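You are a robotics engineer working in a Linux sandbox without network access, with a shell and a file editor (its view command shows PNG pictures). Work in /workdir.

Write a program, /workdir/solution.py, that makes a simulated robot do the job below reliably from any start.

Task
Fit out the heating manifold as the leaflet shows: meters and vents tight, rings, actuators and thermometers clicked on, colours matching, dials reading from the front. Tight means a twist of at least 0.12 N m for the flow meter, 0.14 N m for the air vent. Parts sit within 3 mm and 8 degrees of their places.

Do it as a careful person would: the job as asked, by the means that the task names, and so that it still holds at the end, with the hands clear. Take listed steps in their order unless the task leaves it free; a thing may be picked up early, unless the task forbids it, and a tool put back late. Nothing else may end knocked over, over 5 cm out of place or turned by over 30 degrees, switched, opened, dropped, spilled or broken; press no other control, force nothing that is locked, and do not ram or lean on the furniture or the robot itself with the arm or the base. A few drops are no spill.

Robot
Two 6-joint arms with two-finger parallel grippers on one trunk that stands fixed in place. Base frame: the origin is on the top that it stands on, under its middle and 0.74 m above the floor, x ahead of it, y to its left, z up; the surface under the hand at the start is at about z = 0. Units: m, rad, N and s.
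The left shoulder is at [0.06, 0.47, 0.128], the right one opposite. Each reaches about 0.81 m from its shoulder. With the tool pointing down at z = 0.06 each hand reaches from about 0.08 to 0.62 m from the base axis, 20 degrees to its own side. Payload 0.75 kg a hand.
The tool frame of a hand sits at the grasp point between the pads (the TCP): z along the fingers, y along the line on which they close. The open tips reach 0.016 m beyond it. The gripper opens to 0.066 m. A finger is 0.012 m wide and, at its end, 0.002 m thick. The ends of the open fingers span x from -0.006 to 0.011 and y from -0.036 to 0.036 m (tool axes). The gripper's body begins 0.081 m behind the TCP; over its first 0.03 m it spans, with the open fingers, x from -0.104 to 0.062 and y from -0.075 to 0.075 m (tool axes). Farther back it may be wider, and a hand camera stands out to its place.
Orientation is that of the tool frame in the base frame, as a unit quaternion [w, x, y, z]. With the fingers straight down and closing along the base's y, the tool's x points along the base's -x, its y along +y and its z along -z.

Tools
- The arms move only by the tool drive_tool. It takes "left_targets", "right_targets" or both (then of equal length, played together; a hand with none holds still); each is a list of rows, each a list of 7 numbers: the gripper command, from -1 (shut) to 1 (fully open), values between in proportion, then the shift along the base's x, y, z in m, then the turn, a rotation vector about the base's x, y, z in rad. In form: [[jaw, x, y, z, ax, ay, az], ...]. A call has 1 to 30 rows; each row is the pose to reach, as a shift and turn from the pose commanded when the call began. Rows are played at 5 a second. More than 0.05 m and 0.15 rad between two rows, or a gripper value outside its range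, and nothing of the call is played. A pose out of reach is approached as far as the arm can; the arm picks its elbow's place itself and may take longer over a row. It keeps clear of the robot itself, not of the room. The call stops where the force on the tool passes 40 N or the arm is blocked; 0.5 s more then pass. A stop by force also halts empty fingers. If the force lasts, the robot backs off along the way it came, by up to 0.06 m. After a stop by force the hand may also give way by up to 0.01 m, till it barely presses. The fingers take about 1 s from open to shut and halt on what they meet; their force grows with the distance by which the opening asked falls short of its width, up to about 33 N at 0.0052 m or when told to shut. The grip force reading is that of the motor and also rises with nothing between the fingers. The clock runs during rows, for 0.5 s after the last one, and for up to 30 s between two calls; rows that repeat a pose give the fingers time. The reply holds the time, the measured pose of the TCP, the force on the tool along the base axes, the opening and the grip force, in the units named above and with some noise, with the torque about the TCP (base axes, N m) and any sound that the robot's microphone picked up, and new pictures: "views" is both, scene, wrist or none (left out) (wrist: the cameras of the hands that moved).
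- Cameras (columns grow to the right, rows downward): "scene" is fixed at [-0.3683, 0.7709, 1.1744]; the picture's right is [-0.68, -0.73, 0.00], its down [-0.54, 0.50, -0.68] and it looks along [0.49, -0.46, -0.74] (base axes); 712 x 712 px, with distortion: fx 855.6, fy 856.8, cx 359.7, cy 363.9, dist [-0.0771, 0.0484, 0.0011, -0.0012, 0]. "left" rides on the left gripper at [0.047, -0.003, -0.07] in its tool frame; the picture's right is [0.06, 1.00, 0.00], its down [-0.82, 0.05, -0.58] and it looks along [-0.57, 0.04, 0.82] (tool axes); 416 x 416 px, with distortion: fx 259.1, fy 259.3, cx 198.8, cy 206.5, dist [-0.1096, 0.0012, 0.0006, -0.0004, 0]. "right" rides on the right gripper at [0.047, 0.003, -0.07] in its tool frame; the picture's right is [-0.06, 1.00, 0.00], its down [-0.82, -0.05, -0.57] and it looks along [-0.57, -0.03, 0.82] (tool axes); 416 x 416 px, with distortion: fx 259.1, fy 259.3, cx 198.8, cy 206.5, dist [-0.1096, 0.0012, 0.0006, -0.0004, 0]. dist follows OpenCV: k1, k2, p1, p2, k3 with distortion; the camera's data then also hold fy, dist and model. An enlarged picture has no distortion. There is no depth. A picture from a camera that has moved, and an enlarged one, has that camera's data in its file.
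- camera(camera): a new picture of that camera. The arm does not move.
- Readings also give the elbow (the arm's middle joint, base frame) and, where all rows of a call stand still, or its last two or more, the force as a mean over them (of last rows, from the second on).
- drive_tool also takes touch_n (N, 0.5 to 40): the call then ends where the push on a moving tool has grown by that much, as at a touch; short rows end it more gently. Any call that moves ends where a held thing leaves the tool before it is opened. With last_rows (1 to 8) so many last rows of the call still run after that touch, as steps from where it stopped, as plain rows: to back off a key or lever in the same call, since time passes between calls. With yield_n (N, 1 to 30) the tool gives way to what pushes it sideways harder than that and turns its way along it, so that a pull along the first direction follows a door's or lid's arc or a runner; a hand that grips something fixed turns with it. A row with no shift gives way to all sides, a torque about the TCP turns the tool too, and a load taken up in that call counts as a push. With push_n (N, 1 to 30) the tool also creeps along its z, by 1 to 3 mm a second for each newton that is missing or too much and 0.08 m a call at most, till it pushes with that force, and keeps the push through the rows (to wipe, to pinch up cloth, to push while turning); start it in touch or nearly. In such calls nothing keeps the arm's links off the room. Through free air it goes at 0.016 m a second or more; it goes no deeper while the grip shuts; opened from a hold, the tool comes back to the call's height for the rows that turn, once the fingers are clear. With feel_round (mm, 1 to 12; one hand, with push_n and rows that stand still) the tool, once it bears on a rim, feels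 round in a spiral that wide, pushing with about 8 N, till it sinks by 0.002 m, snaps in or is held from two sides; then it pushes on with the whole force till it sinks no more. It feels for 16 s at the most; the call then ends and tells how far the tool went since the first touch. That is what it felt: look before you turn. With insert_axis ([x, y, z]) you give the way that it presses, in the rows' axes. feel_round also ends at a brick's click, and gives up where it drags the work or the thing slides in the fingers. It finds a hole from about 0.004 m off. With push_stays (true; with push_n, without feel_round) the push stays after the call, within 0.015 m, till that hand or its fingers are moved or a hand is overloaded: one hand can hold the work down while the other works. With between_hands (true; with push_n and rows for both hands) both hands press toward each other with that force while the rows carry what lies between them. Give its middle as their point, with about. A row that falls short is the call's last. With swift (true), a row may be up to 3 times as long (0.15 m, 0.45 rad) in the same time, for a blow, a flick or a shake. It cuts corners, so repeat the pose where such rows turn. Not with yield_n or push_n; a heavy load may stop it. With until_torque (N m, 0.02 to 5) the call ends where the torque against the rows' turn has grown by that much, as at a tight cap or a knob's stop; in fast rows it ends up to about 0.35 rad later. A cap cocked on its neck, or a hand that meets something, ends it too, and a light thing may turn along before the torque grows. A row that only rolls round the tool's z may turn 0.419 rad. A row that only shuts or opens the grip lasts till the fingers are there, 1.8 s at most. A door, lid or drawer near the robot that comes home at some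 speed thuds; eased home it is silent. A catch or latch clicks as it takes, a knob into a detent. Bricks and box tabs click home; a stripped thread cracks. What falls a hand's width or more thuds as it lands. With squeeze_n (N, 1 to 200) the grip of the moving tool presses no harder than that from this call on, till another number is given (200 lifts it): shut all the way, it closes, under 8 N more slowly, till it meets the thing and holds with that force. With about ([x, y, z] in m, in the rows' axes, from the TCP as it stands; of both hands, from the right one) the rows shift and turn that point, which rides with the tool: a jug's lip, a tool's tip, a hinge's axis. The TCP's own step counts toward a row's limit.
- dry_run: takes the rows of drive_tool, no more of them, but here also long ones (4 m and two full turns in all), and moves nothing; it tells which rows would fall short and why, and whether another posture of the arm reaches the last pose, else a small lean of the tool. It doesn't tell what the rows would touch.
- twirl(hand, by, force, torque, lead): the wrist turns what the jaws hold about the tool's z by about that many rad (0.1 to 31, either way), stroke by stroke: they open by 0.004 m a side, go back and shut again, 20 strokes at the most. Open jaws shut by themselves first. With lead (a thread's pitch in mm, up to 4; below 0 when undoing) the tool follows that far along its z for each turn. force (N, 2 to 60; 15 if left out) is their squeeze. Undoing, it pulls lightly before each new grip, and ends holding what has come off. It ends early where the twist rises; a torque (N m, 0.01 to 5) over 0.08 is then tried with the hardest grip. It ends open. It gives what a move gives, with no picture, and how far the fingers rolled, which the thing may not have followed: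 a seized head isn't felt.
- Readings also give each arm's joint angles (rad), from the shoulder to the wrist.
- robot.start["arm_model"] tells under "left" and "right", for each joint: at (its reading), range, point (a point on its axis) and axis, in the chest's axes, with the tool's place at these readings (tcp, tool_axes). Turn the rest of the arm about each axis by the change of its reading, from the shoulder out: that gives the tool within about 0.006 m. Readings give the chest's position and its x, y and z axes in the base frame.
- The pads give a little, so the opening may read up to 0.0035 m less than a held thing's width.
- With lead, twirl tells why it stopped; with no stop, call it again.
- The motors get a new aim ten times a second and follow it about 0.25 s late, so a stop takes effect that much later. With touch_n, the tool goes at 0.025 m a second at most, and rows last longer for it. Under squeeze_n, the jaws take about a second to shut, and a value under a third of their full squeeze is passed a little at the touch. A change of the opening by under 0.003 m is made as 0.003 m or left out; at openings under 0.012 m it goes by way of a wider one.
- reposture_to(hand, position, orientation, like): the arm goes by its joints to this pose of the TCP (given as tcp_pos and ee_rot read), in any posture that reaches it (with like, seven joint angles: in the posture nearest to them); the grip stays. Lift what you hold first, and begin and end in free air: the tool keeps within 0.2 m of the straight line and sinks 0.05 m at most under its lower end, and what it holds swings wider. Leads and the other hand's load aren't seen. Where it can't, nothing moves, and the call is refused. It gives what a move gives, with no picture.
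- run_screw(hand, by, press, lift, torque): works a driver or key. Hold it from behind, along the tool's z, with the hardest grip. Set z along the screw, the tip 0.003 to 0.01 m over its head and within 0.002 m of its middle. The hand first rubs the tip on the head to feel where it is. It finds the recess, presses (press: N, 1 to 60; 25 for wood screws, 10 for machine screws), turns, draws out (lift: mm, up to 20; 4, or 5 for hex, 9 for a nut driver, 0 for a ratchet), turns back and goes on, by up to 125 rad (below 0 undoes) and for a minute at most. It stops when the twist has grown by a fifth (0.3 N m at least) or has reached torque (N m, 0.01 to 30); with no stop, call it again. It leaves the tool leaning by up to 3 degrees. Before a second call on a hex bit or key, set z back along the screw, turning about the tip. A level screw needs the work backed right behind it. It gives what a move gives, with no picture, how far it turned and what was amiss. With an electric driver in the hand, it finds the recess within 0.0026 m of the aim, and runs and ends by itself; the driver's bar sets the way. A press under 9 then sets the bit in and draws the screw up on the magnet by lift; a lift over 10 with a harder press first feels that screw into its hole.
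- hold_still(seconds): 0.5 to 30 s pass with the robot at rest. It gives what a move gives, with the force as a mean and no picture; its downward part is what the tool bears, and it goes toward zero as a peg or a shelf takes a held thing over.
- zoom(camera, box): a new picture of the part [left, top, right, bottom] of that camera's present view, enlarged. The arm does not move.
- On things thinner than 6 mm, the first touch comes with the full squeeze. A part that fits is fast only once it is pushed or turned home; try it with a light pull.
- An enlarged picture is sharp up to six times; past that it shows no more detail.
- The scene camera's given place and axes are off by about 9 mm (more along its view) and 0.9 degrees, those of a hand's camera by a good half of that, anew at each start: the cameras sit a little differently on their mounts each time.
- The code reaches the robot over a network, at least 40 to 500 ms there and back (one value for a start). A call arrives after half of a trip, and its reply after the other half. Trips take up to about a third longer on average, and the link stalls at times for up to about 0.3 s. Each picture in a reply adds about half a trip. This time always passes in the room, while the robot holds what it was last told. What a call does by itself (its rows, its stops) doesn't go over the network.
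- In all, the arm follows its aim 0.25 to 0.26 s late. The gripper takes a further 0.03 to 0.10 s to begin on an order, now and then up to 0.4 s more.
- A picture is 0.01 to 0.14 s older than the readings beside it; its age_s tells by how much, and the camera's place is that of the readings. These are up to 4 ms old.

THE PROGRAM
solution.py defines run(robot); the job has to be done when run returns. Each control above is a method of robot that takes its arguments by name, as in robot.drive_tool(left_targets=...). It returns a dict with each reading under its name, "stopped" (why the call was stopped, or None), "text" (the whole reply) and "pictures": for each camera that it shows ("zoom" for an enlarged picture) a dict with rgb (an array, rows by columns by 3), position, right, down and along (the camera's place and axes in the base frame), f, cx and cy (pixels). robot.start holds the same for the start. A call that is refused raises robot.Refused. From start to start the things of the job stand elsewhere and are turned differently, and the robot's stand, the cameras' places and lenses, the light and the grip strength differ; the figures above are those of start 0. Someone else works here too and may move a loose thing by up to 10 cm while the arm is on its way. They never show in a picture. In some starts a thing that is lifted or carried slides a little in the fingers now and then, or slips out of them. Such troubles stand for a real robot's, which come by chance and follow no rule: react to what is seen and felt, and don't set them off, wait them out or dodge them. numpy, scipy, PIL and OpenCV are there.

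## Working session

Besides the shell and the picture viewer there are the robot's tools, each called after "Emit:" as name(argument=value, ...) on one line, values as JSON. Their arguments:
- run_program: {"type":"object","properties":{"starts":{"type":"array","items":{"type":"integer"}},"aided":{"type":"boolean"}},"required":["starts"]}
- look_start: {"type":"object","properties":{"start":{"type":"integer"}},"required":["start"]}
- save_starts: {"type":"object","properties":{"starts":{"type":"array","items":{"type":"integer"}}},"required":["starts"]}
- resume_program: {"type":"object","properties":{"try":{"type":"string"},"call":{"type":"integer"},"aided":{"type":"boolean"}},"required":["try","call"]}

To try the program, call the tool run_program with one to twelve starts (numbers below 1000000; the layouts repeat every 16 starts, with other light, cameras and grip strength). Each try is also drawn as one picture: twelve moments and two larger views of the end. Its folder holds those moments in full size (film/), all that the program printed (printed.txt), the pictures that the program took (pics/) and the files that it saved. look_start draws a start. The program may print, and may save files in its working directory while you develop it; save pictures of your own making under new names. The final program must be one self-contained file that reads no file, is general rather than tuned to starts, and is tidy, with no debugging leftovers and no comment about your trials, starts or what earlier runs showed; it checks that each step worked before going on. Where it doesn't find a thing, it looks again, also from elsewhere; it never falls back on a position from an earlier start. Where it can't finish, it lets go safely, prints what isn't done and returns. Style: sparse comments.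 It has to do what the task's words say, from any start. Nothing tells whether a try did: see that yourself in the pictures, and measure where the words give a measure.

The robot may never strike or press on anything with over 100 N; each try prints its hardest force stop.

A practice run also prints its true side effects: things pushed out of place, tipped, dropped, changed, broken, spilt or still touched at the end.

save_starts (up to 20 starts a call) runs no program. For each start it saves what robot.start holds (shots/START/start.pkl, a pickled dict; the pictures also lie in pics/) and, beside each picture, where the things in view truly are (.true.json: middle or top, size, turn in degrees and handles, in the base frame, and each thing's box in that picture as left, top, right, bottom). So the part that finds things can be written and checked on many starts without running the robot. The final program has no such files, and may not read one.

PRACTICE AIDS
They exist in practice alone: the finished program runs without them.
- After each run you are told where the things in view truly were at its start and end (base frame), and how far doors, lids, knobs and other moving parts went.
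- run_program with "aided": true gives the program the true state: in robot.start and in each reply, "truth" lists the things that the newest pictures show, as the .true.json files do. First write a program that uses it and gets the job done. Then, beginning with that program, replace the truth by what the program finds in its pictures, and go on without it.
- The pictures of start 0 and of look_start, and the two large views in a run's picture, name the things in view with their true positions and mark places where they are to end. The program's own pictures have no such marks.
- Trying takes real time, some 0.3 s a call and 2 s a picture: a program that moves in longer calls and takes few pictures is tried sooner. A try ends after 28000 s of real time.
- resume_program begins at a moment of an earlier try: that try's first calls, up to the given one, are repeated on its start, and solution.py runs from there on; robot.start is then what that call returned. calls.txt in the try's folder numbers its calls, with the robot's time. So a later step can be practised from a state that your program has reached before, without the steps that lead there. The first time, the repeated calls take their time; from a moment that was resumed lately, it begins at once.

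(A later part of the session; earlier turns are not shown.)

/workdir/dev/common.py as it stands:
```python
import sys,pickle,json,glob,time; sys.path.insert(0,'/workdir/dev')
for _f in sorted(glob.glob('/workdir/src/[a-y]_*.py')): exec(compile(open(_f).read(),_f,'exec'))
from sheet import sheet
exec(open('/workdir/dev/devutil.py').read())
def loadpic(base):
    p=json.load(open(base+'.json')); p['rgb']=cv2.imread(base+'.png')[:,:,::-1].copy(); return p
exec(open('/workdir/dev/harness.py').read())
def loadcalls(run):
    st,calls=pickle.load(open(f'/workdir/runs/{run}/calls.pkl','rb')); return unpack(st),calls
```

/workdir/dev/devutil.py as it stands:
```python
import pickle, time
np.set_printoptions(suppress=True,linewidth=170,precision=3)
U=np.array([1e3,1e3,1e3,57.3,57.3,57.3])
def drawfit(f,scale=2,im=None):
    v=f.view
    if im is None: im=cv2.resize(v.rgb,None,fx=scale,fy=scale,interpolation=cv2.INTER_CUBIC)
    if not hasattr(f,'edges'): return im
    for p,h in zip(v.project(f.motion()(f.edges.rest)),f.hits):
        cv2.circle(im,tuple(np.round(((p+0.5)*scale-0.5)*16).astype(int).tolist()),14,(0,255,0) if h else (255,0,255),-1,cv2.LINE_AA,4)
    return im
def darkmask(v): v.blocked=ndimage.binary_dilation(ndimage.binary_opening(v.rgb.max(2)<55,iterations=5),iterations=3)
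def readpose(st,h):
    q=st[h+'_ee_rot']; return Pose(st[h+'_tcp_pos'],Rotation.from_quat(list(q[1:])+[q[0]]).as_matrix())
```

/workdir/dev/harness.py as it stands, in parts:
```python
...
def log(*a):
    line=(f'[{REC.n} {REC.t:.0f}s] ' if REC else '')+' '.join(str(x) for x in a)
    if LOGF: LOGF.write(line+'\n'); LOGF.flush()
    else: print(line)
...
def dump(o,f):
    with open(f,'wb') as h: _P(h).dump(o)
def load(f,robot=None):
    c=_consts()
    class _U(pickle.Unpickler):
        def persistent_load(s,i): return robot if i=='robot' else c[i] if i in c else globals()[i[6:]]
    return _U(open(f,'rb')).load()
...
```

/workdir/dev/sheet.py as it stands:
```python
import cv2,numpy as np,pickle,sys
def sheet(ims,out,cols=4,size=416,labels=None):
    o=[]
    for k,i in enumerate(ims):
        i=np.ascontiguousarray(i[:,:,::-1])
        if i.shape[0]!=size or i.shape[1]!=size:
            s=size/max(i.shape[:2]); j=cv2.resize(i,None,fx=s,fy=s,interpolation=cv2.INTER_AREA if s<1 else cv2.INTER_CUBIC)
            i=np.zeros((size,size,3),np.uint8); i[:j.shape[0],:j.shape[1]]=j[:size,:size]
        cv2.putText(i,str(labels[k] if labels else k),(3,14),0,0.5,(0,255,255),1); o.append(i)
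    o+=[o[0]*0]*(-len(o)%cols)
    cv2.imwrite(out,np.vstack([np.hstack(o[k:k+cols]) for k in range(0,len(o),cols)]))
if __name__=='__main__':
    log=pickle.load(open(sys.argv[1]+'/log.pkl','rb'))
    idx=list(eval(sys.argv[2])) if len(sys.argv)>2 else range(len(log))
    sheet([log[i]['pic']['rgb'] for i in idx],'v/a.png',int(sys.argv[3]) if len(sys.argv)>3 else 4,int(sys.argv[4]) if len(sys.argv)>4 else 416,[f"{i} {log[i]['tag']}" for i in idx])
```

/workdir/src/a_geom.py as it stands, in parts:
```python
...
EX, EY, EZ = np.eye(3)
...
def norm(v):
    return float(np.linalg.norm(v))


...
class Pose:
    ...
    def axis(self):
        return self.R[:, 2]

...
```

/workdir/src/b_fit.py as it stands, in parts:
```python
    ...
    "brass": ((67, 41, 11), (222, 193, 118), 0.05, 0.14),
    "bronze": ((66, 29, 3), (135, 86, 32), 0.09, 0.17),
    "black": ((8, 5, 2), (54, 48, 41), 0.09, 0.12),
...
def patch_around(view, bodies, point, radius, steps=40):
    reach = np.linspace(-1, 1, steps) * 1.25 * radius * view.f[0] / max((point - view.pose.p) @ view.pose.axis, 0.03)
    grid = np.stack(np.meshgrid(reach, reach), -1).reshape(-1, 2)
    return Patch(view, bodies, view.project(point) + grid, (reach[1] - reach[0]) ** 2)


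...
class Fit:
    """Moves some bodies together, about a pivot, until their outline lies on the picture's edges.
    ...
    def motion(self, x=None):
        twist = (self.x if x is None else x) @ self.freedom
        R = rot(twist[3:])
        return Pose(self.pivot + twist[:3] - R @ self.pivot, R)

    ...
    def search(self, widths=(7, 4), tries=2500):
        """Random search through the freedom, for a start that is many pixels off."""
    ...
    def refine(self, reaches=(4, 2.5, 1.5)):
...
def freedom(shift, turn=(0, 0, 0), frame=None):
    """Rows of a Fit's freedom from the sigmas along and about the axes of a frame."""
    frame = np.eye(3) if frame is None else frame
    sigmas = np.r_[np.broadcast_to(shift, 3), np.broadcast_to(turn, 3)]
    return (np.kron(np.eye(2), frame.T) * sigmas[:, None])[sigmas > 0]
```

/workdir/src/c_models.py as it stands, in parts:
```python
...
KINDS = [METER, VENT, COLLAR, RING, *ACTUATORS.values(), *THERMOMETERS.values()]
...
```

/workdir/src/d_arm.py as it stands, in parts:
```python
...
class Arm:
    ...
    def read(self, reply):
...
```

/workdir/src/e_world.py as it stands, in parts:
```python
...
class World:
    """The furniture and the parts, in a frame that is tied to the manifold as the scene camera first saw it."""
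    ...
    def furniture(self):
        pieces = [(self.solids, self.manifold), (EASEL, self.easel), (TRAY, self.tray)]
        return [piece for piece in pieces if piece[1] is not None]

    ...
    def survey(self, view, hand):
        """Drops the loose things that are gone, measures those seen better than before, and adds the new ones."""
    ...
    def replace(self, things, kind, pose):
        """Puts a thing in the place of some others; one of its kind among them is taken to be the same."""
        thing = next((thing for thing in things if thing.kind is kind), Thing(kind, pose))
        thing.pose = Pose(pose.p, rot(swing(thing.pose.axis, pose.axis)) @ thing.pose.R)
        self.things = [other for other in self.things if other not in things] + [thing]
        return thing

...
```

View /workdir/v/a.png

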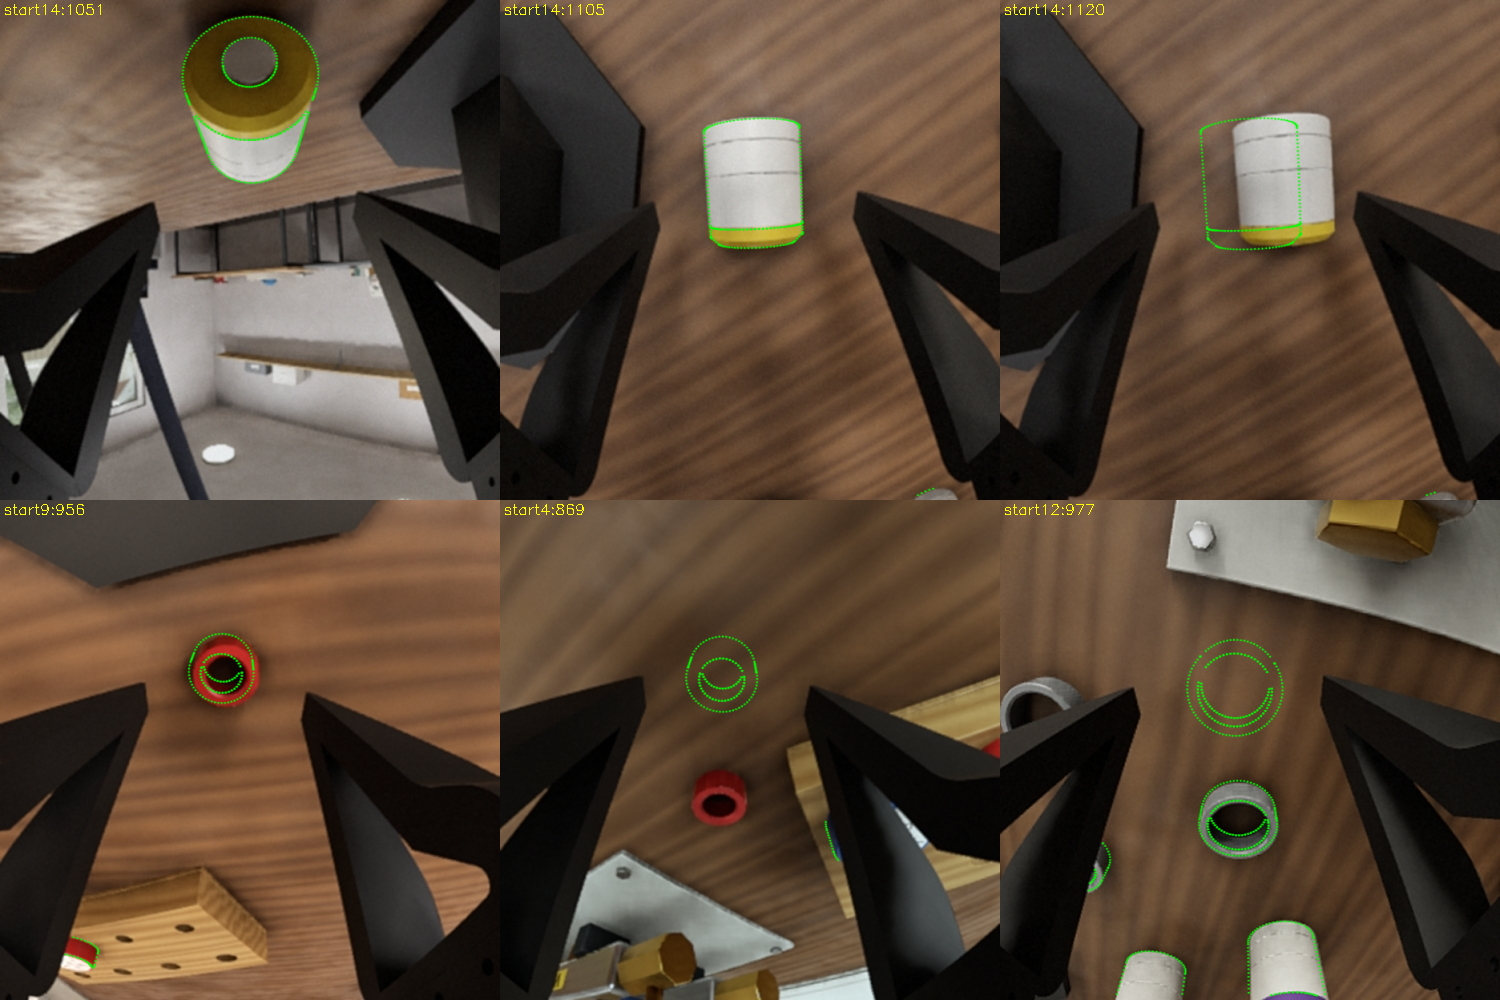

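```bash
cd /workdir; dev/lg 027_start10 972 1010 "settle|sight|bear 0|-- "; echo; dev/lg 027_start13 995 1035 "settle|sight|bear 0|-- "; echo; for s in 1 2 4 5 7 8 9 10 12 13 14; do awk -v s=$s '/=====/{cur=$4" "$5} /   hold/{match($0,/change \[[^]]*\]/); c=substr($0,RSTART+8,RLENGTH-9); n=split(c,a," "); if (a[1]^2+a[3]^2>4 || a[4]^2+a[5]^2+a[6]^2>9) print s, cur, $0}' runs/027_start$s/log.txt | cut -c1-190; done
```

```text
[972 1261s] HEARD snap
[972 1261s]    bear 22 miss [0.4 0.2 1. ] F [-3.7 -8.2 16.2] origin z 66.5
[976 1266s]    site True 66.3 219/0.97 TRUE[-10.5   6.3  -3.4] tilt 0 z 0.092
[976 1266s] done yellow actuator on its valve
[976 1266s] ===== green actuator on its valve real 1358
[976 1266s] choose green actuator@[ 406.3 -174.8    0.1] tilt 0 R [ 408.5 -173.5   44.6] yaw 30 tilt 0 q [0.56 0.49 1.5  0.09 1.16 0.1 ]
[981 1277s]    shut 40.9
[983 1280s] STOPPED: stopped in row 6 (right hand): the held thing left the tool; the commanded pose is now the measured one
[983 1280s] PRINT Trying again after: stopped in row 6 (right hand): the held thing left the tool; the commanded pose is now the measured one
[983 1280s] MISHAP w 0.0 R [ 404.3 -150.5  194.1] yaw 32 tilt 0 q [0.6  0.43 1.08 0.09 1.64 0.11]
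[984 1282s]    lose green actuator@[ 401.4 -152.6  153.8] tilt 0
[986 1283s] search [('green actuator', 1)]
[989 1285s]    found green actuator@[ 404.5 -184.    -0.1] tilt 0 view 989 range 0.24
[989 1285s] searched, missing []
[989 1285s] choose green actuator@[ 404.5 -184.    -0.1] tilt 0 R [ 404.8 -183.9   45.8] yaw 15 tilt 11 q [0.57 0.35 1.73 0.   0.88 0.42]
[996 1294s]    shut 40.3
[999 1300s]    hold ['330/0.89', '328/0.88'] change [-0.2  0.   0.2  0.  -0.   0. ] slant -11.6 w 40.3 TRUE[-9.8  6.4 -3.2] tilt 1 z 0.119
[999 1300s]    insert [229.3  78.8  66. ] R [229.6  79.1 111.2] yaw 45 tilt 12 q [ 1.18  0.59  1.11 -0.    1.27  0.48]
[1005 1307s]    bear 3 miss [-0.  -0.3  0.1] F [-0.4 -2.8  1.2] origin z 68.1
[1006 1308s]    bear 12 miss [ 0.3 -0.2  1.7] F [-1.3 -1.2 12.2] origin z 67.8
[1007 1310s]    bear 22 miss [ 0.4 -0.3  1.5] F [ 1.1  2.2 22.8] origin z 67.3
[1008 1311s] HEARD snap
[1008 1311s]    bear 30 miss [0.7 0.3 1. ] F [ 2.2  4.5 30.1] origin z 66.3

[996 1238s]    site True 62.6 96/0.75 TRUE[11.1 -7.6  1.1] tilt 0 z 0.068
[996 1238s] done adapter ring for purple
[996 1238s] ===== yellow actuator on its valve real 1352
[996 1238s] choose yellow actuator@[ 170.  -320.7    0.3] tilt 0 R [ 171.2 -318.6   44.8] yaw 60 tilt 0 q [ 0.98 -0.32  2.57 -0.07  0.86  0.  ]
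[1004 1249s]    shut 40.3
[1006 1253s] STOPPED: stopped in row 4 (right hand): the held thing left the tool; the commanded pose is now the measured one
[1006 1253s] PRINT Trying again after: stopped in row 4 (right hand): the held thing left the tool; the commanded pose is now the measured one
[1006 1253s] MISHAP w 0.0 R [ 180.5 -268.3  123.7] yaw 63 tilt 0 q [ 1.06 -0.31  2.26 -0.07  1.16  0.04]
[1007 1254s]    lose yellow actuator@[ 179.4 -271.2   80. ] tilt 0
[1009 1256s] search [('yellow actuator', 1)]
[1011 1258s]    found yellow actuator@[ 164.5 -309.8   21. ] tilt 90 view 1011 range 0.24
[1011 1258s] searched, missing []
[1011 1258s] choose yellow actuator@[ 164.5 -309.8   21. ] tilt 90 R [ 143.3 -269.8   26.4] yaw 118 tilt 40 q [ 1.51  0.24  2.19 -0.43  1.31 -0.28]
[1019 1270s]    shut 40.9
[1023 1277s]    hold ['131/0.28', '197/0.46'] change [2.2 0.7 1.2 0.  2.7 0. ] slant -52.6 w 40.9 TRUE[12.2 -6.8  4.1] tilt 1 z 0.043
[1023 1277s]    set down [120. -40.   0.] R [124.  -45.8  48.4] yaw 120 tilt 53 q [ 1.13  0.28  2.18  1.44  0.68 -2.15]
[1026 1281s]    bear 2 miss [-0.4 -0.2 -0.6] F [-0.9 -2.4  2.5] origin z -0.5
[1031 1284s] choose yellow actuator@[119.3 -40.2   0. ] tilt 0 L [121.5 -41.4  44.5] yaw 330 tilt 0 q [ 1.44  0.65  1.22 -0.01  1.27  0.93]

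1 lock collar [792 1012s]    hold ['135/0.51', '198/0.77'] change [-0.2 -0.4  3.  -0.3 -0.9  0. ] slant 1.1 w 23.4 TRUE[-5.1  2.4  2.7] tilt 0 z 0.146
13 air vent [531 651s]    hold ['78/0.35', '163/0.78'] change [-1.2  0.1  4.9 -0.1  0.4 -0. ] slant -0.3 w 26.7 
13 yellow actuator [1023 1277s]    hold ['131/0.28', '197/0.46'] change [2.2 0.7 1.2 0.  2.7 0. ] slant -52.6 w 40.9 TRUE[12.2 -6.8  4.1] tilt 1 z 0.043
```

```bash
cd /workdir; export OMP_NUM_THREADS=1 OPENBLAS_NUM_THREADS=1; python - <<'EOF'
p='/workdir/src/b_fit.py'; s=open(p).read()
s=s.replace('"bronze": ((66, 29, 3), (135, 86, 32), 0.09, 0.17),','"bronze": ((45, 23, 2), (175, 134, 56), 0.06, 0.17),')
open(p,'w').write(s)
EOF
cat > dev/j1.py <<'EOF'
"""collect judge candidates with labels: j1.py part nparts"""
exec(open('/workdir/dev/common.py').read())
import os
def truths(d):
    """(kind name, origin, tilt, from call, to call) of things that were gripped"""
    out=[]; cur=None; since={}
    for l in open(d+'/log.txt'):
        if not l.startswith('['): continue
        n=int(l[1:].split()[0])
        m=re.search(r'choose (.*)@\[([^]]*)\] tilt (\d+)',l)
        if m: cur=(m[1],np.array(m[2].split(),float)/1000,int(m[3]))
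        if '-- deliver' in l and cur: out.append((*cur,n)); cur=None
    return out
if __name__=='__main__':
  part,N=int(sys.argv[1]),int(sys.argv[2]); out=[]
  J=World.judge
  for d in sorted(glob.glob('/workdir/runs/02[57]_start*'))[part::N]:
    T=truths(d)
    if len(T)<10: continue
    L=open(d+'/log.txt').read()
    skip={int(x) for x in re.findall(r'^\[(\d+) \d+s\]    site',L,flags=re.M)}
    calls=sorted(int(f.split('/')[-1][:-4]) for f in glob.glob(d+'/v/*.pkl') if f.split('/')[-1][:-4].isdigit())
    for i,c in enumerate(calls):
        if c in skip and i%6: continue
        w,view,hand=load(f'{d}/v/{c}.pkl')
        def judge(self,view,others,thing):
            r=J(self,view,others,thing); P=r or thing.pose
            mid=P(EZ*thing.kind.height/2); tilt=np.degrees(np.arccos(np.clip(P.axis[2],-1,1)))
            near=[norm(P.p-p) for k,p,t,n in T if k==thing.kind.name and abs(t-tilt)<25 and c<=n]
            out.append((d[-11:],c,thing.kind.name,thing.pose,[t for t in range(len(self.things)) if not any(b[1] is self.things[t].pose for b in others)],min(near,default=9),r is not None,
                        [(next((k.name for k in KINDS if k.solids is b[0]),None),b[1]) for b in others[len(self.furniture()):-2]],self.tray))
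            return r
        World.judge=judge
        w.survey(view,hand)
    print(d,len(out),flush=True)
  pickle.dump([(a,b,c,(p.p,p.R),m,r,[(k,q.p,q.R) for k,q in o],t and (t.p,t.R)) for a,b,c,p,_,m,r,o,t in out],open(f'/tmp/cands{part}.pkl','wb'))
EOF
time (python dev/j1.py 0 2 > /tmp/j0.txt 2>&1 & python dev/j1.py 1 2 > /tmp/j1.txt 2>&1; wait); tail -n 3 /tmp/j0.txt /tmp/j1.txt
```

```text
==> /tmp/j0.txt <==
/workdir/runs/027_start2 1155
/workdir/runs/027_start5 1331
/workdir/runs/027_start8 1510

==> /tmp/j1.txt <==
/workdir/runs/027_start4 1393
/workdir/runs/027_start7 1595
/workdir/runs/027_start9 1865
real	5m6.753s
user	9m41.715s
sys	0m7.646s
```

```bash
cd /workdir; export OMP_NUM_THREADS=1 OPENBLAS_NUM_THREADS=1; ls -la /tmp/cands*.pkl; cat > dev/j2.py <<'EOF'
"""j2.py part: metrics of each cached candidate"""
exec(open('/workdir/dev/j1.py').read().split("if __name__")[0])
K={k.name:k for k in KINDS}; part=int(sys.argv[1]); out=[]; last=None; TR={}
for d,c,kn,(p,R),near,ok,oth,tray in pickle.load(open(f'/tmp/cands{part}.pkl','rb')):
    d=glob.glob('/workdir/runs/*'+d.split('/')[-1])[0]
    if (d,c)!=last: w,view,hand=load(f'{d}/v/{c}.pkl'); last=d,c
    if d not in TR: TR[d]=truths(d)
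    if tray: w.tray=Pose(*tray)
    others=w.furniture()+[(K[k].solids,Pose(q,Q)) for k,q,Q in oth if k]+hand
    kind=K[kn]; pose=Pose(p,R); middle=pose(EZ*kind.height/2)
    patch=patch_around(view,others,middle,kind.radius+0.004); stages=[]
    for play in (freedom([0.004,0.004,0.0004],[0,0,0 if abs(pose.axis[2])>0.999 else 0.15]),freedom(0.004,0.15)):
        fit=Fit(view,[(kind.solids,pose)]+others,[0],middle,play,2.5)
        pose=fit.search((7,4),500).refine((4,2.5,1.5)).motion()*pose
        total,gain,sight=patch.gain((kind.solids,pose)); tilt=np.degrees(np.arccos(np.clip(pose.axis[2],-1,1)))
        near=min([norm(pose.p-q) for k,q,t,n in TR[d] if k==kn and abs(t-tilt)<25 and c<=n],default=9)
        stages.append((fit.count,fit.share,gain,sight,near,tilt,norm(middle-view.pose.p),*pose.p))
        if fit.count>=18 and fit.share>0.6 and gain>1.4 and sight>0.6 or gain<0.2 or norm(middle-view.pose.p)>0.2: break
    out.append((d.split('/')[-1],c,kn,stages,pose.p,pose.R))
pickle.dump(out,open(f'/tmp/metrics{part}.pkl','wb'))
EOF
time (python dev/j2.py 0 & python dev/j2.py 1; wait)
cat > dev/j3.py <<'EOF'
exec(open('/workdir/dev/common.py').read())
M=sum((pickle.load(open(f'/tmp/metrics{k}.pkl','rb')) for k in (0,1)),[])
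ims=[];names=[]
for word in ('flow meter','vent','collar','ring','actuator','thermometer'):
    im=np.full((450,450,3),255,np.uint8)
    px=lambda g,s:(int((g+1)/4.1*450),int(450-s*440))
    cv2.rectangle(im,px(1.4,0.6),px(3.2,1.1),(200,200,200))
    for run,c,kn,st,p,R in M:
        if word not in kn: continue
        n,s,g,sight,near,tilt,dist=st[0][:7]
        if sight<0.6 or n<12: continue
        col=(0,160,0) if near<0.008 else (255,0,0) if near>0.025 else (0,0,255)
        cv2.circle(im,px(g,s),1 if n<25 else 2 if n<60 else 4,col,1)
    ims.append(im); names.append(word)
sheet(ims,'/workdir/v/a.png',3,450,names)
EOF
python dev/j3.py
```

```text
-rw-r--r-- 1 agent agent 1934331 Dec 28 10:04 /tmp/cands0.pkl
-rw-r--r-- 1 agent agent 2190378 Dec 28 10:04 /tmp/cands1.pkl
real	1m17.080s
user	2m16.282s
sys	0m0.837s
```

View /workdir/v/a.png

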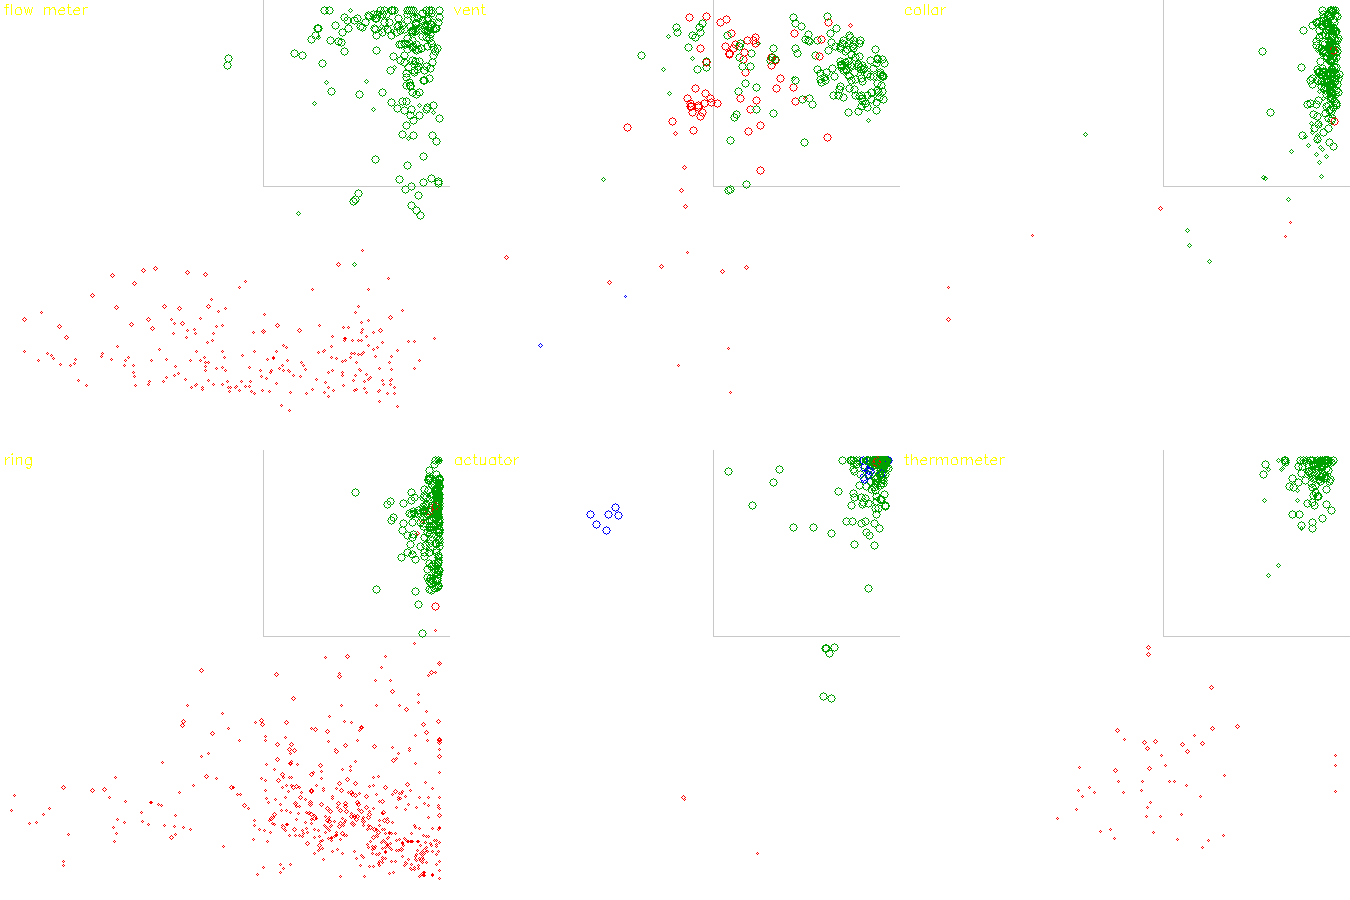

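```bash
cd /workdir; wc -l src/*; ls runs | tail -20; cat src/e_world.py
```

```text
  256 src/a_geom.py
  232 src/b_fit.py
  145 src/c_models.py
  363 src/d_arm.py
  336 src/e_world.py
  243 src/f_plan.py
  431 src/g_job.py
 2006 total
023_start0
023_start11
024_start0
025_start0
025_start11
025_start3
025_start6
026_start11
027_start0
027_start1
027_start10
027_start12
027_start13
027_start14
027_start2
027_start4
027_start5
027_start7
027_start8
027_start9


# ---------------------------------------------------------------- what is where

class Thing:
    def __init__(self, kind, pose):
        self.kind, self.pose = kind, pose
        self.range = np.inf
        self.site = None
        self.held = False
        self.dial_read = False

    @property
    def body(self):
        return self.kind.solids, self.pose

    @property
    def middle(self):
        return self.pose(EZ * self.kind.height / 2)

    @property
    def upright(self):
        return self.pose.axis[2] > 0.97

    @property
    def loose(self):
        return self.site is None and not self.held

    def overlaps(self, other):
        return norm(self.middle - other.middle) < 0.4 * (self.kind.width + other.kind.width)


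class Site:
    """The place of a part; under is the site of the part that carries it."""

    def __init__(self, kind, name, manifold, x, y, under=None):
        self.kind, self.name, self.under = kind, f"{kind.name} {name}", under
        self.pose = manifold * Pose([x * MM, y * MM, kind.seat])
        self.thing = None
        self.clicked = self.done = False

    def askew(self, pose):
        """By how much a dial in this pose is turned from the way it has to read."""
        return wrap(pose.yaw - self.pose.yaw) if self.kind.dial else 0.0


def locate(view, parts, others, starts, shift, turn):
    """The best fit and pose of some bodies that stand together on the table, from several starts."""
    results = []
    for x, y, yaw in starts:
        pose = Pose([x, y, 0], rot(EZ * yaw))
        for wide in (True, False):
            bodies = [(solids, pose * at) for solids, at in parts] + others
            play = freedom([shift, shift, 0], [0, 0, turn]) if wide else freedom(0.007, [0.012, 0.012, 0.03])
            fit = Fit(view, bodies, range(len(parts)), pose.p, play, 4 if wide else 3)
            fit.search((12, 8, 5), 3000) if wide else fit.search((4,), 400).refine()
            pose = fit.motion() * pose
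        results.append((fit, pose))
    return max(results, key=lambda result: result[0].count * result[0].share)


def flat(view, pose):
    """The pose on the table that looks the same from this view."""
    return Pose(view.on_level(view.project(pose.p), 0), rot(EZ * pose.yaw))


def dial_angle(view, pose, others):
    """How far the top of a dial's scale is turned from the x axis of its pose, or None if it can't be read."""
    angles, radii = np.meshgrid(np.radians(np.arange(360)), np.arange(4, 16, 0.5))
    x, y = radii * np.cos(angles), radii * np.sin(angles)
    points = pose(np.stack([x, y, 33.8 + 0 * x], -1) * MM)
    uv, distance = view.project(points), np.linalg.norm(points - view.pose.p, axis=-1)
    clear = view.free(uv) & (cast(others, view.pose.p, view.rays(uv).reshape(-1, 3))[0].reshape(x.shape) > distance)

    def spectrum(ink, weight):
        total, count = (ndimage.gaussian_filter1d(a, 25, mode="wrap") for a in (ink * weight, weight + 1e-6))
        return np.fft.rfft(unit((ink - total / count) * weight * np.sqrt(radii)))

    wanted = spectrum(ndimage.map_coordinates(DIAL_PRINT, [180 - 10 * x, 180 - 10 * y], order=1), np.ones(x.shape))
    matches = []
    for shift in itertools.product(np.arange(-2, 3) * 0.5 * MM, repeat=2):
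        ink = -np.log(view.sample(view.project(points + pose.R[:, :2] @ shift)).min(-1) + 10)
        matches.append(np.fft.irfft(spectrum(ink, clear) * wanted.conj()).sum(0))
    match = np.max(matches, 0)
    best = wrap(angles[0, match.argmax()])
    rival = match[np.abs(wrap(angles[0] - best)) > 0.3].max()
    return best if match.max() > max(0.55, 1.25 * rival) else None


class World:
    """The furniture and the parts, in a frame that is tied to the manifold as the scene camera first saw it."""

    def __init__(self):
        self.solids = manifold_solids()
        self.manifold = self.easel = self.tray = None
        self.robot = []
        self.things, self.sites, self.present = [], [], []
        self.last_seen = {}

    def furniture(self):
        pieces = [(self.solids, self.manifold), (EASEL, self.easel), (TRAY, self.tray)]
        return [piece for piece in pieces if piece[1] is not None]

    def bodies(self, but=()):
        return self.furniture() + [thing.body for thing in self.things if thing not in but]

    def loose(self, kind):
        return [thing for thing in self.things if thing.kind is kind and thing.loose]

    def missing(self, kind):
        return max(kind.count - sum(thing.kind is kind for thing in self.things), 0)

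    def lose(self, thing):
        self.things.remove(thing)
        self.last_seen[thing.kind] = thing.middle
        if thing.site:
            thing.site.thing, thing.site.clicked, thing.site.done = None, False, False

    # ---- furniture

    def find_furniture(self, view):
        dark = ndimage.binary_opening(view.rgb.max(2) < 0.55 * np.median(view.rgb.max(2)), iterations=5)
        view.blocked = ndimage.binary_dilation(dark, iterations=3)
        fit, pose = locate(view, [(self.solids, Pose())], [],
                           [(0.3, y, 0) for y in (-0.2, -0.08, 0.04, 0.16, 0.28)], 0.06, 0.2)
        if fit.count < 250 or fit.share < 0.5:
            return False
        self.manifold, self.easel = flat(view, pose), None
        view.pose = self.manifold * pose.inv() * view.pose
        starts = [(*self.manifold([0.16, y, 0])[:2], self.manifold.yaw + turn)
                  for y in (-0.08, 0, 0.08) for turn in (-0.25, 0, 0.25)]
        fit, pose = locate(view, [(EASEL, Pose())], self.furniture(), starts, 0.05, 0.12)
        if fit.count < 50:
            return False
        self.easel = flat(view, pose)
        self.find_tray(view)
        return True

    def find_tray(self, view):
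        stock = [THERMOMETERS["blue"], THERMOMETERS["red"], VENT, VENT] + [METER] * 4
        parts = [(TRAY, Pose())] + [(kind.solids, Pose(slot + EZ * (TRAY_TOP - kind.stem)))
                                    for kind, slot in zip(stock, SLOTS)]
        starts = [(x, y, yaw) for x in (0.27, 0.41) for y in (0.22, 0.33, 0.44, 0.55, 0.66) for yaw in (-0.3, 0.3)
                  if view.free(view.project([x, y, TRAY_TOP]))]
        if starts:
            fit, pose = locate(view, parts, self.furniture(), starts, 0.04, 0.2)
            if fit.count > 150 and fit.share > 0.6:
                self.tray = flat(view, pose)

    def refit(self, view, hand, index, doubt):
        """The pose of a piece of furniture, corrected by a picture if it shows enough of it."""
        pose = self.furniture()[index][1]
        fit = Fit(view, self.bodies() + hand, [index], pose.p, freedom([doubt, doubt, 0], [0, 0, 6 * doubt]), 4)
        fit.search((7, 4), 600).refine()
        return fit.motion() * pose if fit.count > 60 and fit.share > 0.6 else pose

    def read_labels(self, views):
        """The colour of each station's label."""
        misfit = np.zeros((len(STATIONS), len(ROOMS)))
        for view in views:
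            for row, y in zip(misfit, STATIONS):
                spots = [(x, y + dy, 4.2) for x in (-92, -89, -82, -79) for dy in range(-20, 21, 4)]
                patch = Patch(view, [(self.solids, self.manifold)], view.project(self.manifold(np.array(spots) * MM)))
                row += patch.misfit[patch.seen][:, [STUFF.index(colour) for colour in ROOMS]].sum(0)
        rooms = [ROOMS[k] for k in linear_sum_assignment(misfit)[1]]
        self.solids = manifold_solids(rooms)
        return rooms

    def lay_out(self, rooms):
        """The sites in the leaflet's order."""
        def site(kind, name, x, y, under=None):
            self.sites.append(Site(kind, name, self.manifold, x, y, under))
            return self.sites[-1]

        stations = list(zip(rooms, STATIONS))
        meters = [(room, y, site(METER, "for " + room, ROW, y)) for room, y in stations[::-1]]
        site(VENT, "on the supply bar", ROW, VENT_Y)
        site(VENT, "on the return bar", -ROW, VENT_Y)
        for room, y, meter in meters:
            site(COLLAR, "for " + room, ROW, y, meter)
        rings = [(room, y, site(RING, "for " + room, -ROW, y)) for room, y in stations]
        for room, y, ring in rings:
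            site(ACTUATORS[room], "on its valve", -ROW, y, ring)
        site(THERMOMETERS["red"], "on the supply bar", ROW, WELL_Y)
        site(THERMOMETERS["blue"], "on the return bar", -ROW, WELL_Y)

    def levels(self, p):
        """The heights on which a thing may rest over this point."""
        x, y, _ = self.manifold.inv()(p) / MM
        if self.tray and TRAY[0].distance(self.tray.inv()([[p[0], p[1], 0.01]]))[0] < 0:
            return [TRAY_TOP]
        if EASEL_BULK[0].distance(self.easel.inv()([[p[0], p[1], 0.002]]))[0] < 0:
            return []
        if -97.5 < x < 77.5 and -180 < y < 210:
            return [4 * MM] + [58 * MM] * bool(abs(x) < 65)
        return [0.0]

    # ---- parts

    def judge(self, view, others, thing):
        """The pose of a resting thing that fits the picture, near to the one that it has; else None."""
        kind, middle, pose = thing.kind, thing.middle, thing.pose
        patch = patch_around(view, others, middle, kind.radius + 0.004)
        for play in (freedom([0.004, 0.004, 0.0004], [0, 0, 0 if abs(pose.axis[2]) > 0.999 else 0.15]),
                     freedom(0.004, 0.15)):
            fit = Fit(view, [(kind.solids, pose)] + others, [0], middle, play, 2.5)
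            pose = fit.search((7, 4), 500).refine((4, 2.5, 1.5)).motion() * pose
            _, gain, in_sight = patch.gain((kind.solids, pose))
            if fit.count >= 18 and fit.share > 0.6 and gain > 1.4 and in_sight > 0.6:
                return pose
            if gain < 0.6 or norm(middle - view.pose.p) > 0.2:
                break
        return None

    def survey(self, view, hand):
        """Drops the loose things that are gone, measures those seen better than before, and adds the new ones."""
        if self.tray is None:
            self.find_tray(view)
        elif view.inside(view.project(self.tray.p), 40) and norm(view.pose.p - self.tray.p) < SIGHT:
            self.tray = self.refit(view, hand, 2, 0.003)
        doubted, guesses, self.present = [], [], []
        for thing in list(self.things):
            distance = norm(thing.middle - view.pose.p)
            if thing.loose and distance < min(SIGHT, 2.5 * thing.range) and in_view(view, thing.middle):
                patch = patch_around(view, self.bodies([thing]) + hand, thing.middle, thing.kind.radius)
                total, gain, in_sight = patch.gain(thing.body)
                if in_sight > 0.7 and gain < -0.7:
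                    self.lose(thing)
                elif in_sight > 0.6 and (distance < 0.85 * thing.range or gain < 1.2):
                    doubted.append(thing)
                    guesses.append((1.1 * total, Thing(thing.kind, thing.pose)))
        guesses += self.guesses(view, self.bodies(doubted) + hand)
        for _, guess in sorted(guesses, key=lambda guess: -guess[0] * (1.3 if guess[1].upright else 1)):
            replaced = [thing for thing in self.things if guess.overlaps(thing)]
            if all(thing in doubted for thing in replaced):
                pose = self.judge(view, self.bodies(replaced) + hand, guess)
                if pose is not None:
                    thing = self.replace(replaced, guess.kind, pose)
                    thing.range = norm(thing.middle - view.pose.p)
                    doubted = [other for other in doubted if other not in replaced]
                    self.present.append(thing)
        for thing in self.present:
            if thing.kind.dial and thing.pose.axis[2] > 0.5 and thing.range < 0.3:
                self.read_dial(view, thing, hand)

    def replace(self, things, kind, pose):
        """Puts a thing in the place of some others; one of its kind among them is taken to be the same."""
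        thing = next((thing for thing in things if thing.kind is kind), Thing(kind, pose))
        thing.pose = Pose(pose.p, rot(swing(thing.pose.axis, pose.axis)) @ thing.pose.R)
        self.things = [other for other in self.things if other not in things] + [thing]
        return thing

    def check_site(self, view, site, hand):
        """Whether the site's thing is there; measures how high it stands and how its dial is turned."""
        thing, kind = site.thing, site.kind
        others = self.bodies([thing]) + hand
        pose = Pose([*site.pose.p[:2], kind.seat if site.clicked else thing.pose.p[2]], thing.pose.R)
        play = freedom([0.0004, 0.0004, 0.0004 if site.clicked else 0.003], [0.01, 0.01, 0])
        fit = Fit(view, [(kind.solids, pose)] + others, [0], pose.p, play, 2.5).search((4,), 300).refine()
        fitted = fit.motion() * pose
        good = fit.count >= 15 and fit.share > 0.55 and norm((fitted.p - pose.p)[:2]) < 0.002
        thing.pose = Pose([*pose.p[:2], fitted.p[2]], pose.R) if good else pose
        if kind.dial:
            self.read_dial(view, thing, hand)
        gain = patch_around(view, others, thing.middle, kind.radius).gain(thing.body)[1]
        return gain > (-0.3 if good or site.clicked else 0.7)

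    def read_dial(self, view, thing, hand):
        angle = dial_angle(view, thing.pose, self.bodies([thing]) + hand)
        if angle is not None:
            thing.pose, thing.dial_read = thing.pose * Pose(R=rot(EZ * angle)), True
        return angle

    def guesses(self, view, bodies):
        """Things that would account for patches of colour that the bodies do not explain, each with its score."""
        kinds = [kind for kind in KINDS if self.missing(kind) or self.loose(kind)]
        grid = np.stack(np.meshgrid(*(np.arange(0, n, 2) for n in view.size)), -1)
        whole = Patch(view, bodies, grid.reshape(-1, 2), 4)
        shape = grid.shape[:2]
        expected = whole.stuff.reshape(shape)
        usual = np.min([np.where(ndimage.binary_dilation(expected == stuff, iterations=2).ravel(),
                                 whole.misfit[:, stuff], np.inf) for stuff in np.unique(expected)], 0)
        floor = view.on_level(grid, 0.02).reshape(-1, 3)
        leaflet = ndimage.binary_dilation(whole.owner.reshape(shape) == 1, iterations=3).ravel()
        near = (np.linalg.norm(floor - view.pose.p, axis=1) < SIGHT) & ~leaflet
        guesses = []
        for kind in kinds:
            marked = near & (whole.misfit[:, kind.stuff] < np.minimum(usual - 1, 0))
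            labels, count = ndimage.label(ndimage.binary_closing(marked.reshape(shape), iterations=2))
            sizes = np.bincount(labels.ravel() * marked, minlength=count + 1)
            for label in np.argsort(-sizes[1:])[:8] + 1:
                if sizes[label] < 7:
                    break
                uv = grid.reshape(-1, 2)[(labels.ravel() == label) & marked].mean(0)
                across = kind.width * view.f[0] / 2 / norm(view.on_level(uv, 0.03) - view.pose.p)
                if 0.06 * across ** 2 < sizes[label] < 4 * across ** 2:
                    guesses += self.postures(view, bodies, kind, uv)
        stands = [Thing(site.kind, Pose([*site.pose.p[:2], site.kind.entered])) for site in self.sites
                  if site.thing is None and site.kind in self.last_seen and (site.under is None or site.under.done)]
        stands += [Thing(kind, self.tray * Pose(slot + EZ * (TRAY_TOP - kind.stem)))
                   for kind in kinds if kind.stem and self.tray for slot in SLOTS]
        for thing in stands:
            if self.missing(thing.kind) and in_view(view, thing.middle) and norm(thing.middle - view.pose.p) < SIGHT:
                total, gain, _ = whole.gain(thing.body)
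                guesses += [(1.2 * total, thing)] * bool(gain > 0.5)
        return guesses

    def postures(self, view, bodies, kind, uv):
        """The likeliest ways in which a thing rests whose mark shows at this pixel."""
        patch = patch_around(view, bodies, view.on_level(uv, 0.03), 1.6 * kind.radius, 44)
        guesses = []
        for level in (0.0, TRAY_TOP) + (4 * MM, 58 * MM) * (kind in self.last_seen):
            for tilt in kind.tilts:
                options = []
                for yaw in np.arange(16) * np.pi / 8 if 0.1 < tilt < 3 else [0]:
                    R = rot(EZ * yaw) @ rot(EY * tilt)
                    z = kind.resting(R, level) - kind.stem * (tilt == 0 and level == TRAY_TOP)
                    mark = view.on_level(uv, z + R[2, 2] * kind.mark)
                    thing = Thing(kind, Pose(mark - R[:, 2] * kind.mark, R))
                    if level not in self.levels(thing.middle):
                        continue
                    shown = patch.rays[cast([thing.body], patch.eye, patch.rays)[1] == kind.stuff]
                    if len(shown):
                        thing.pose.p += mark - view.on_level(view.project(patch.eye + shown.mean(0)), mark[2])
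                        total, gain, in_sight = patch.gain(thing.body)
                        options += [(total, thing)] * bool(gain > 0.7 and in_sight > 0.6)
                guesses += sorted(options, key=lambda option: -option[0])[:1]
        return guesses


SIGHT = 0.42


def in_view(view, point):
    off = point - view.pose.p
    return off @ view.pose.axis > 0.6 * norm(off) and view.inside(view.project(point), 8)
```

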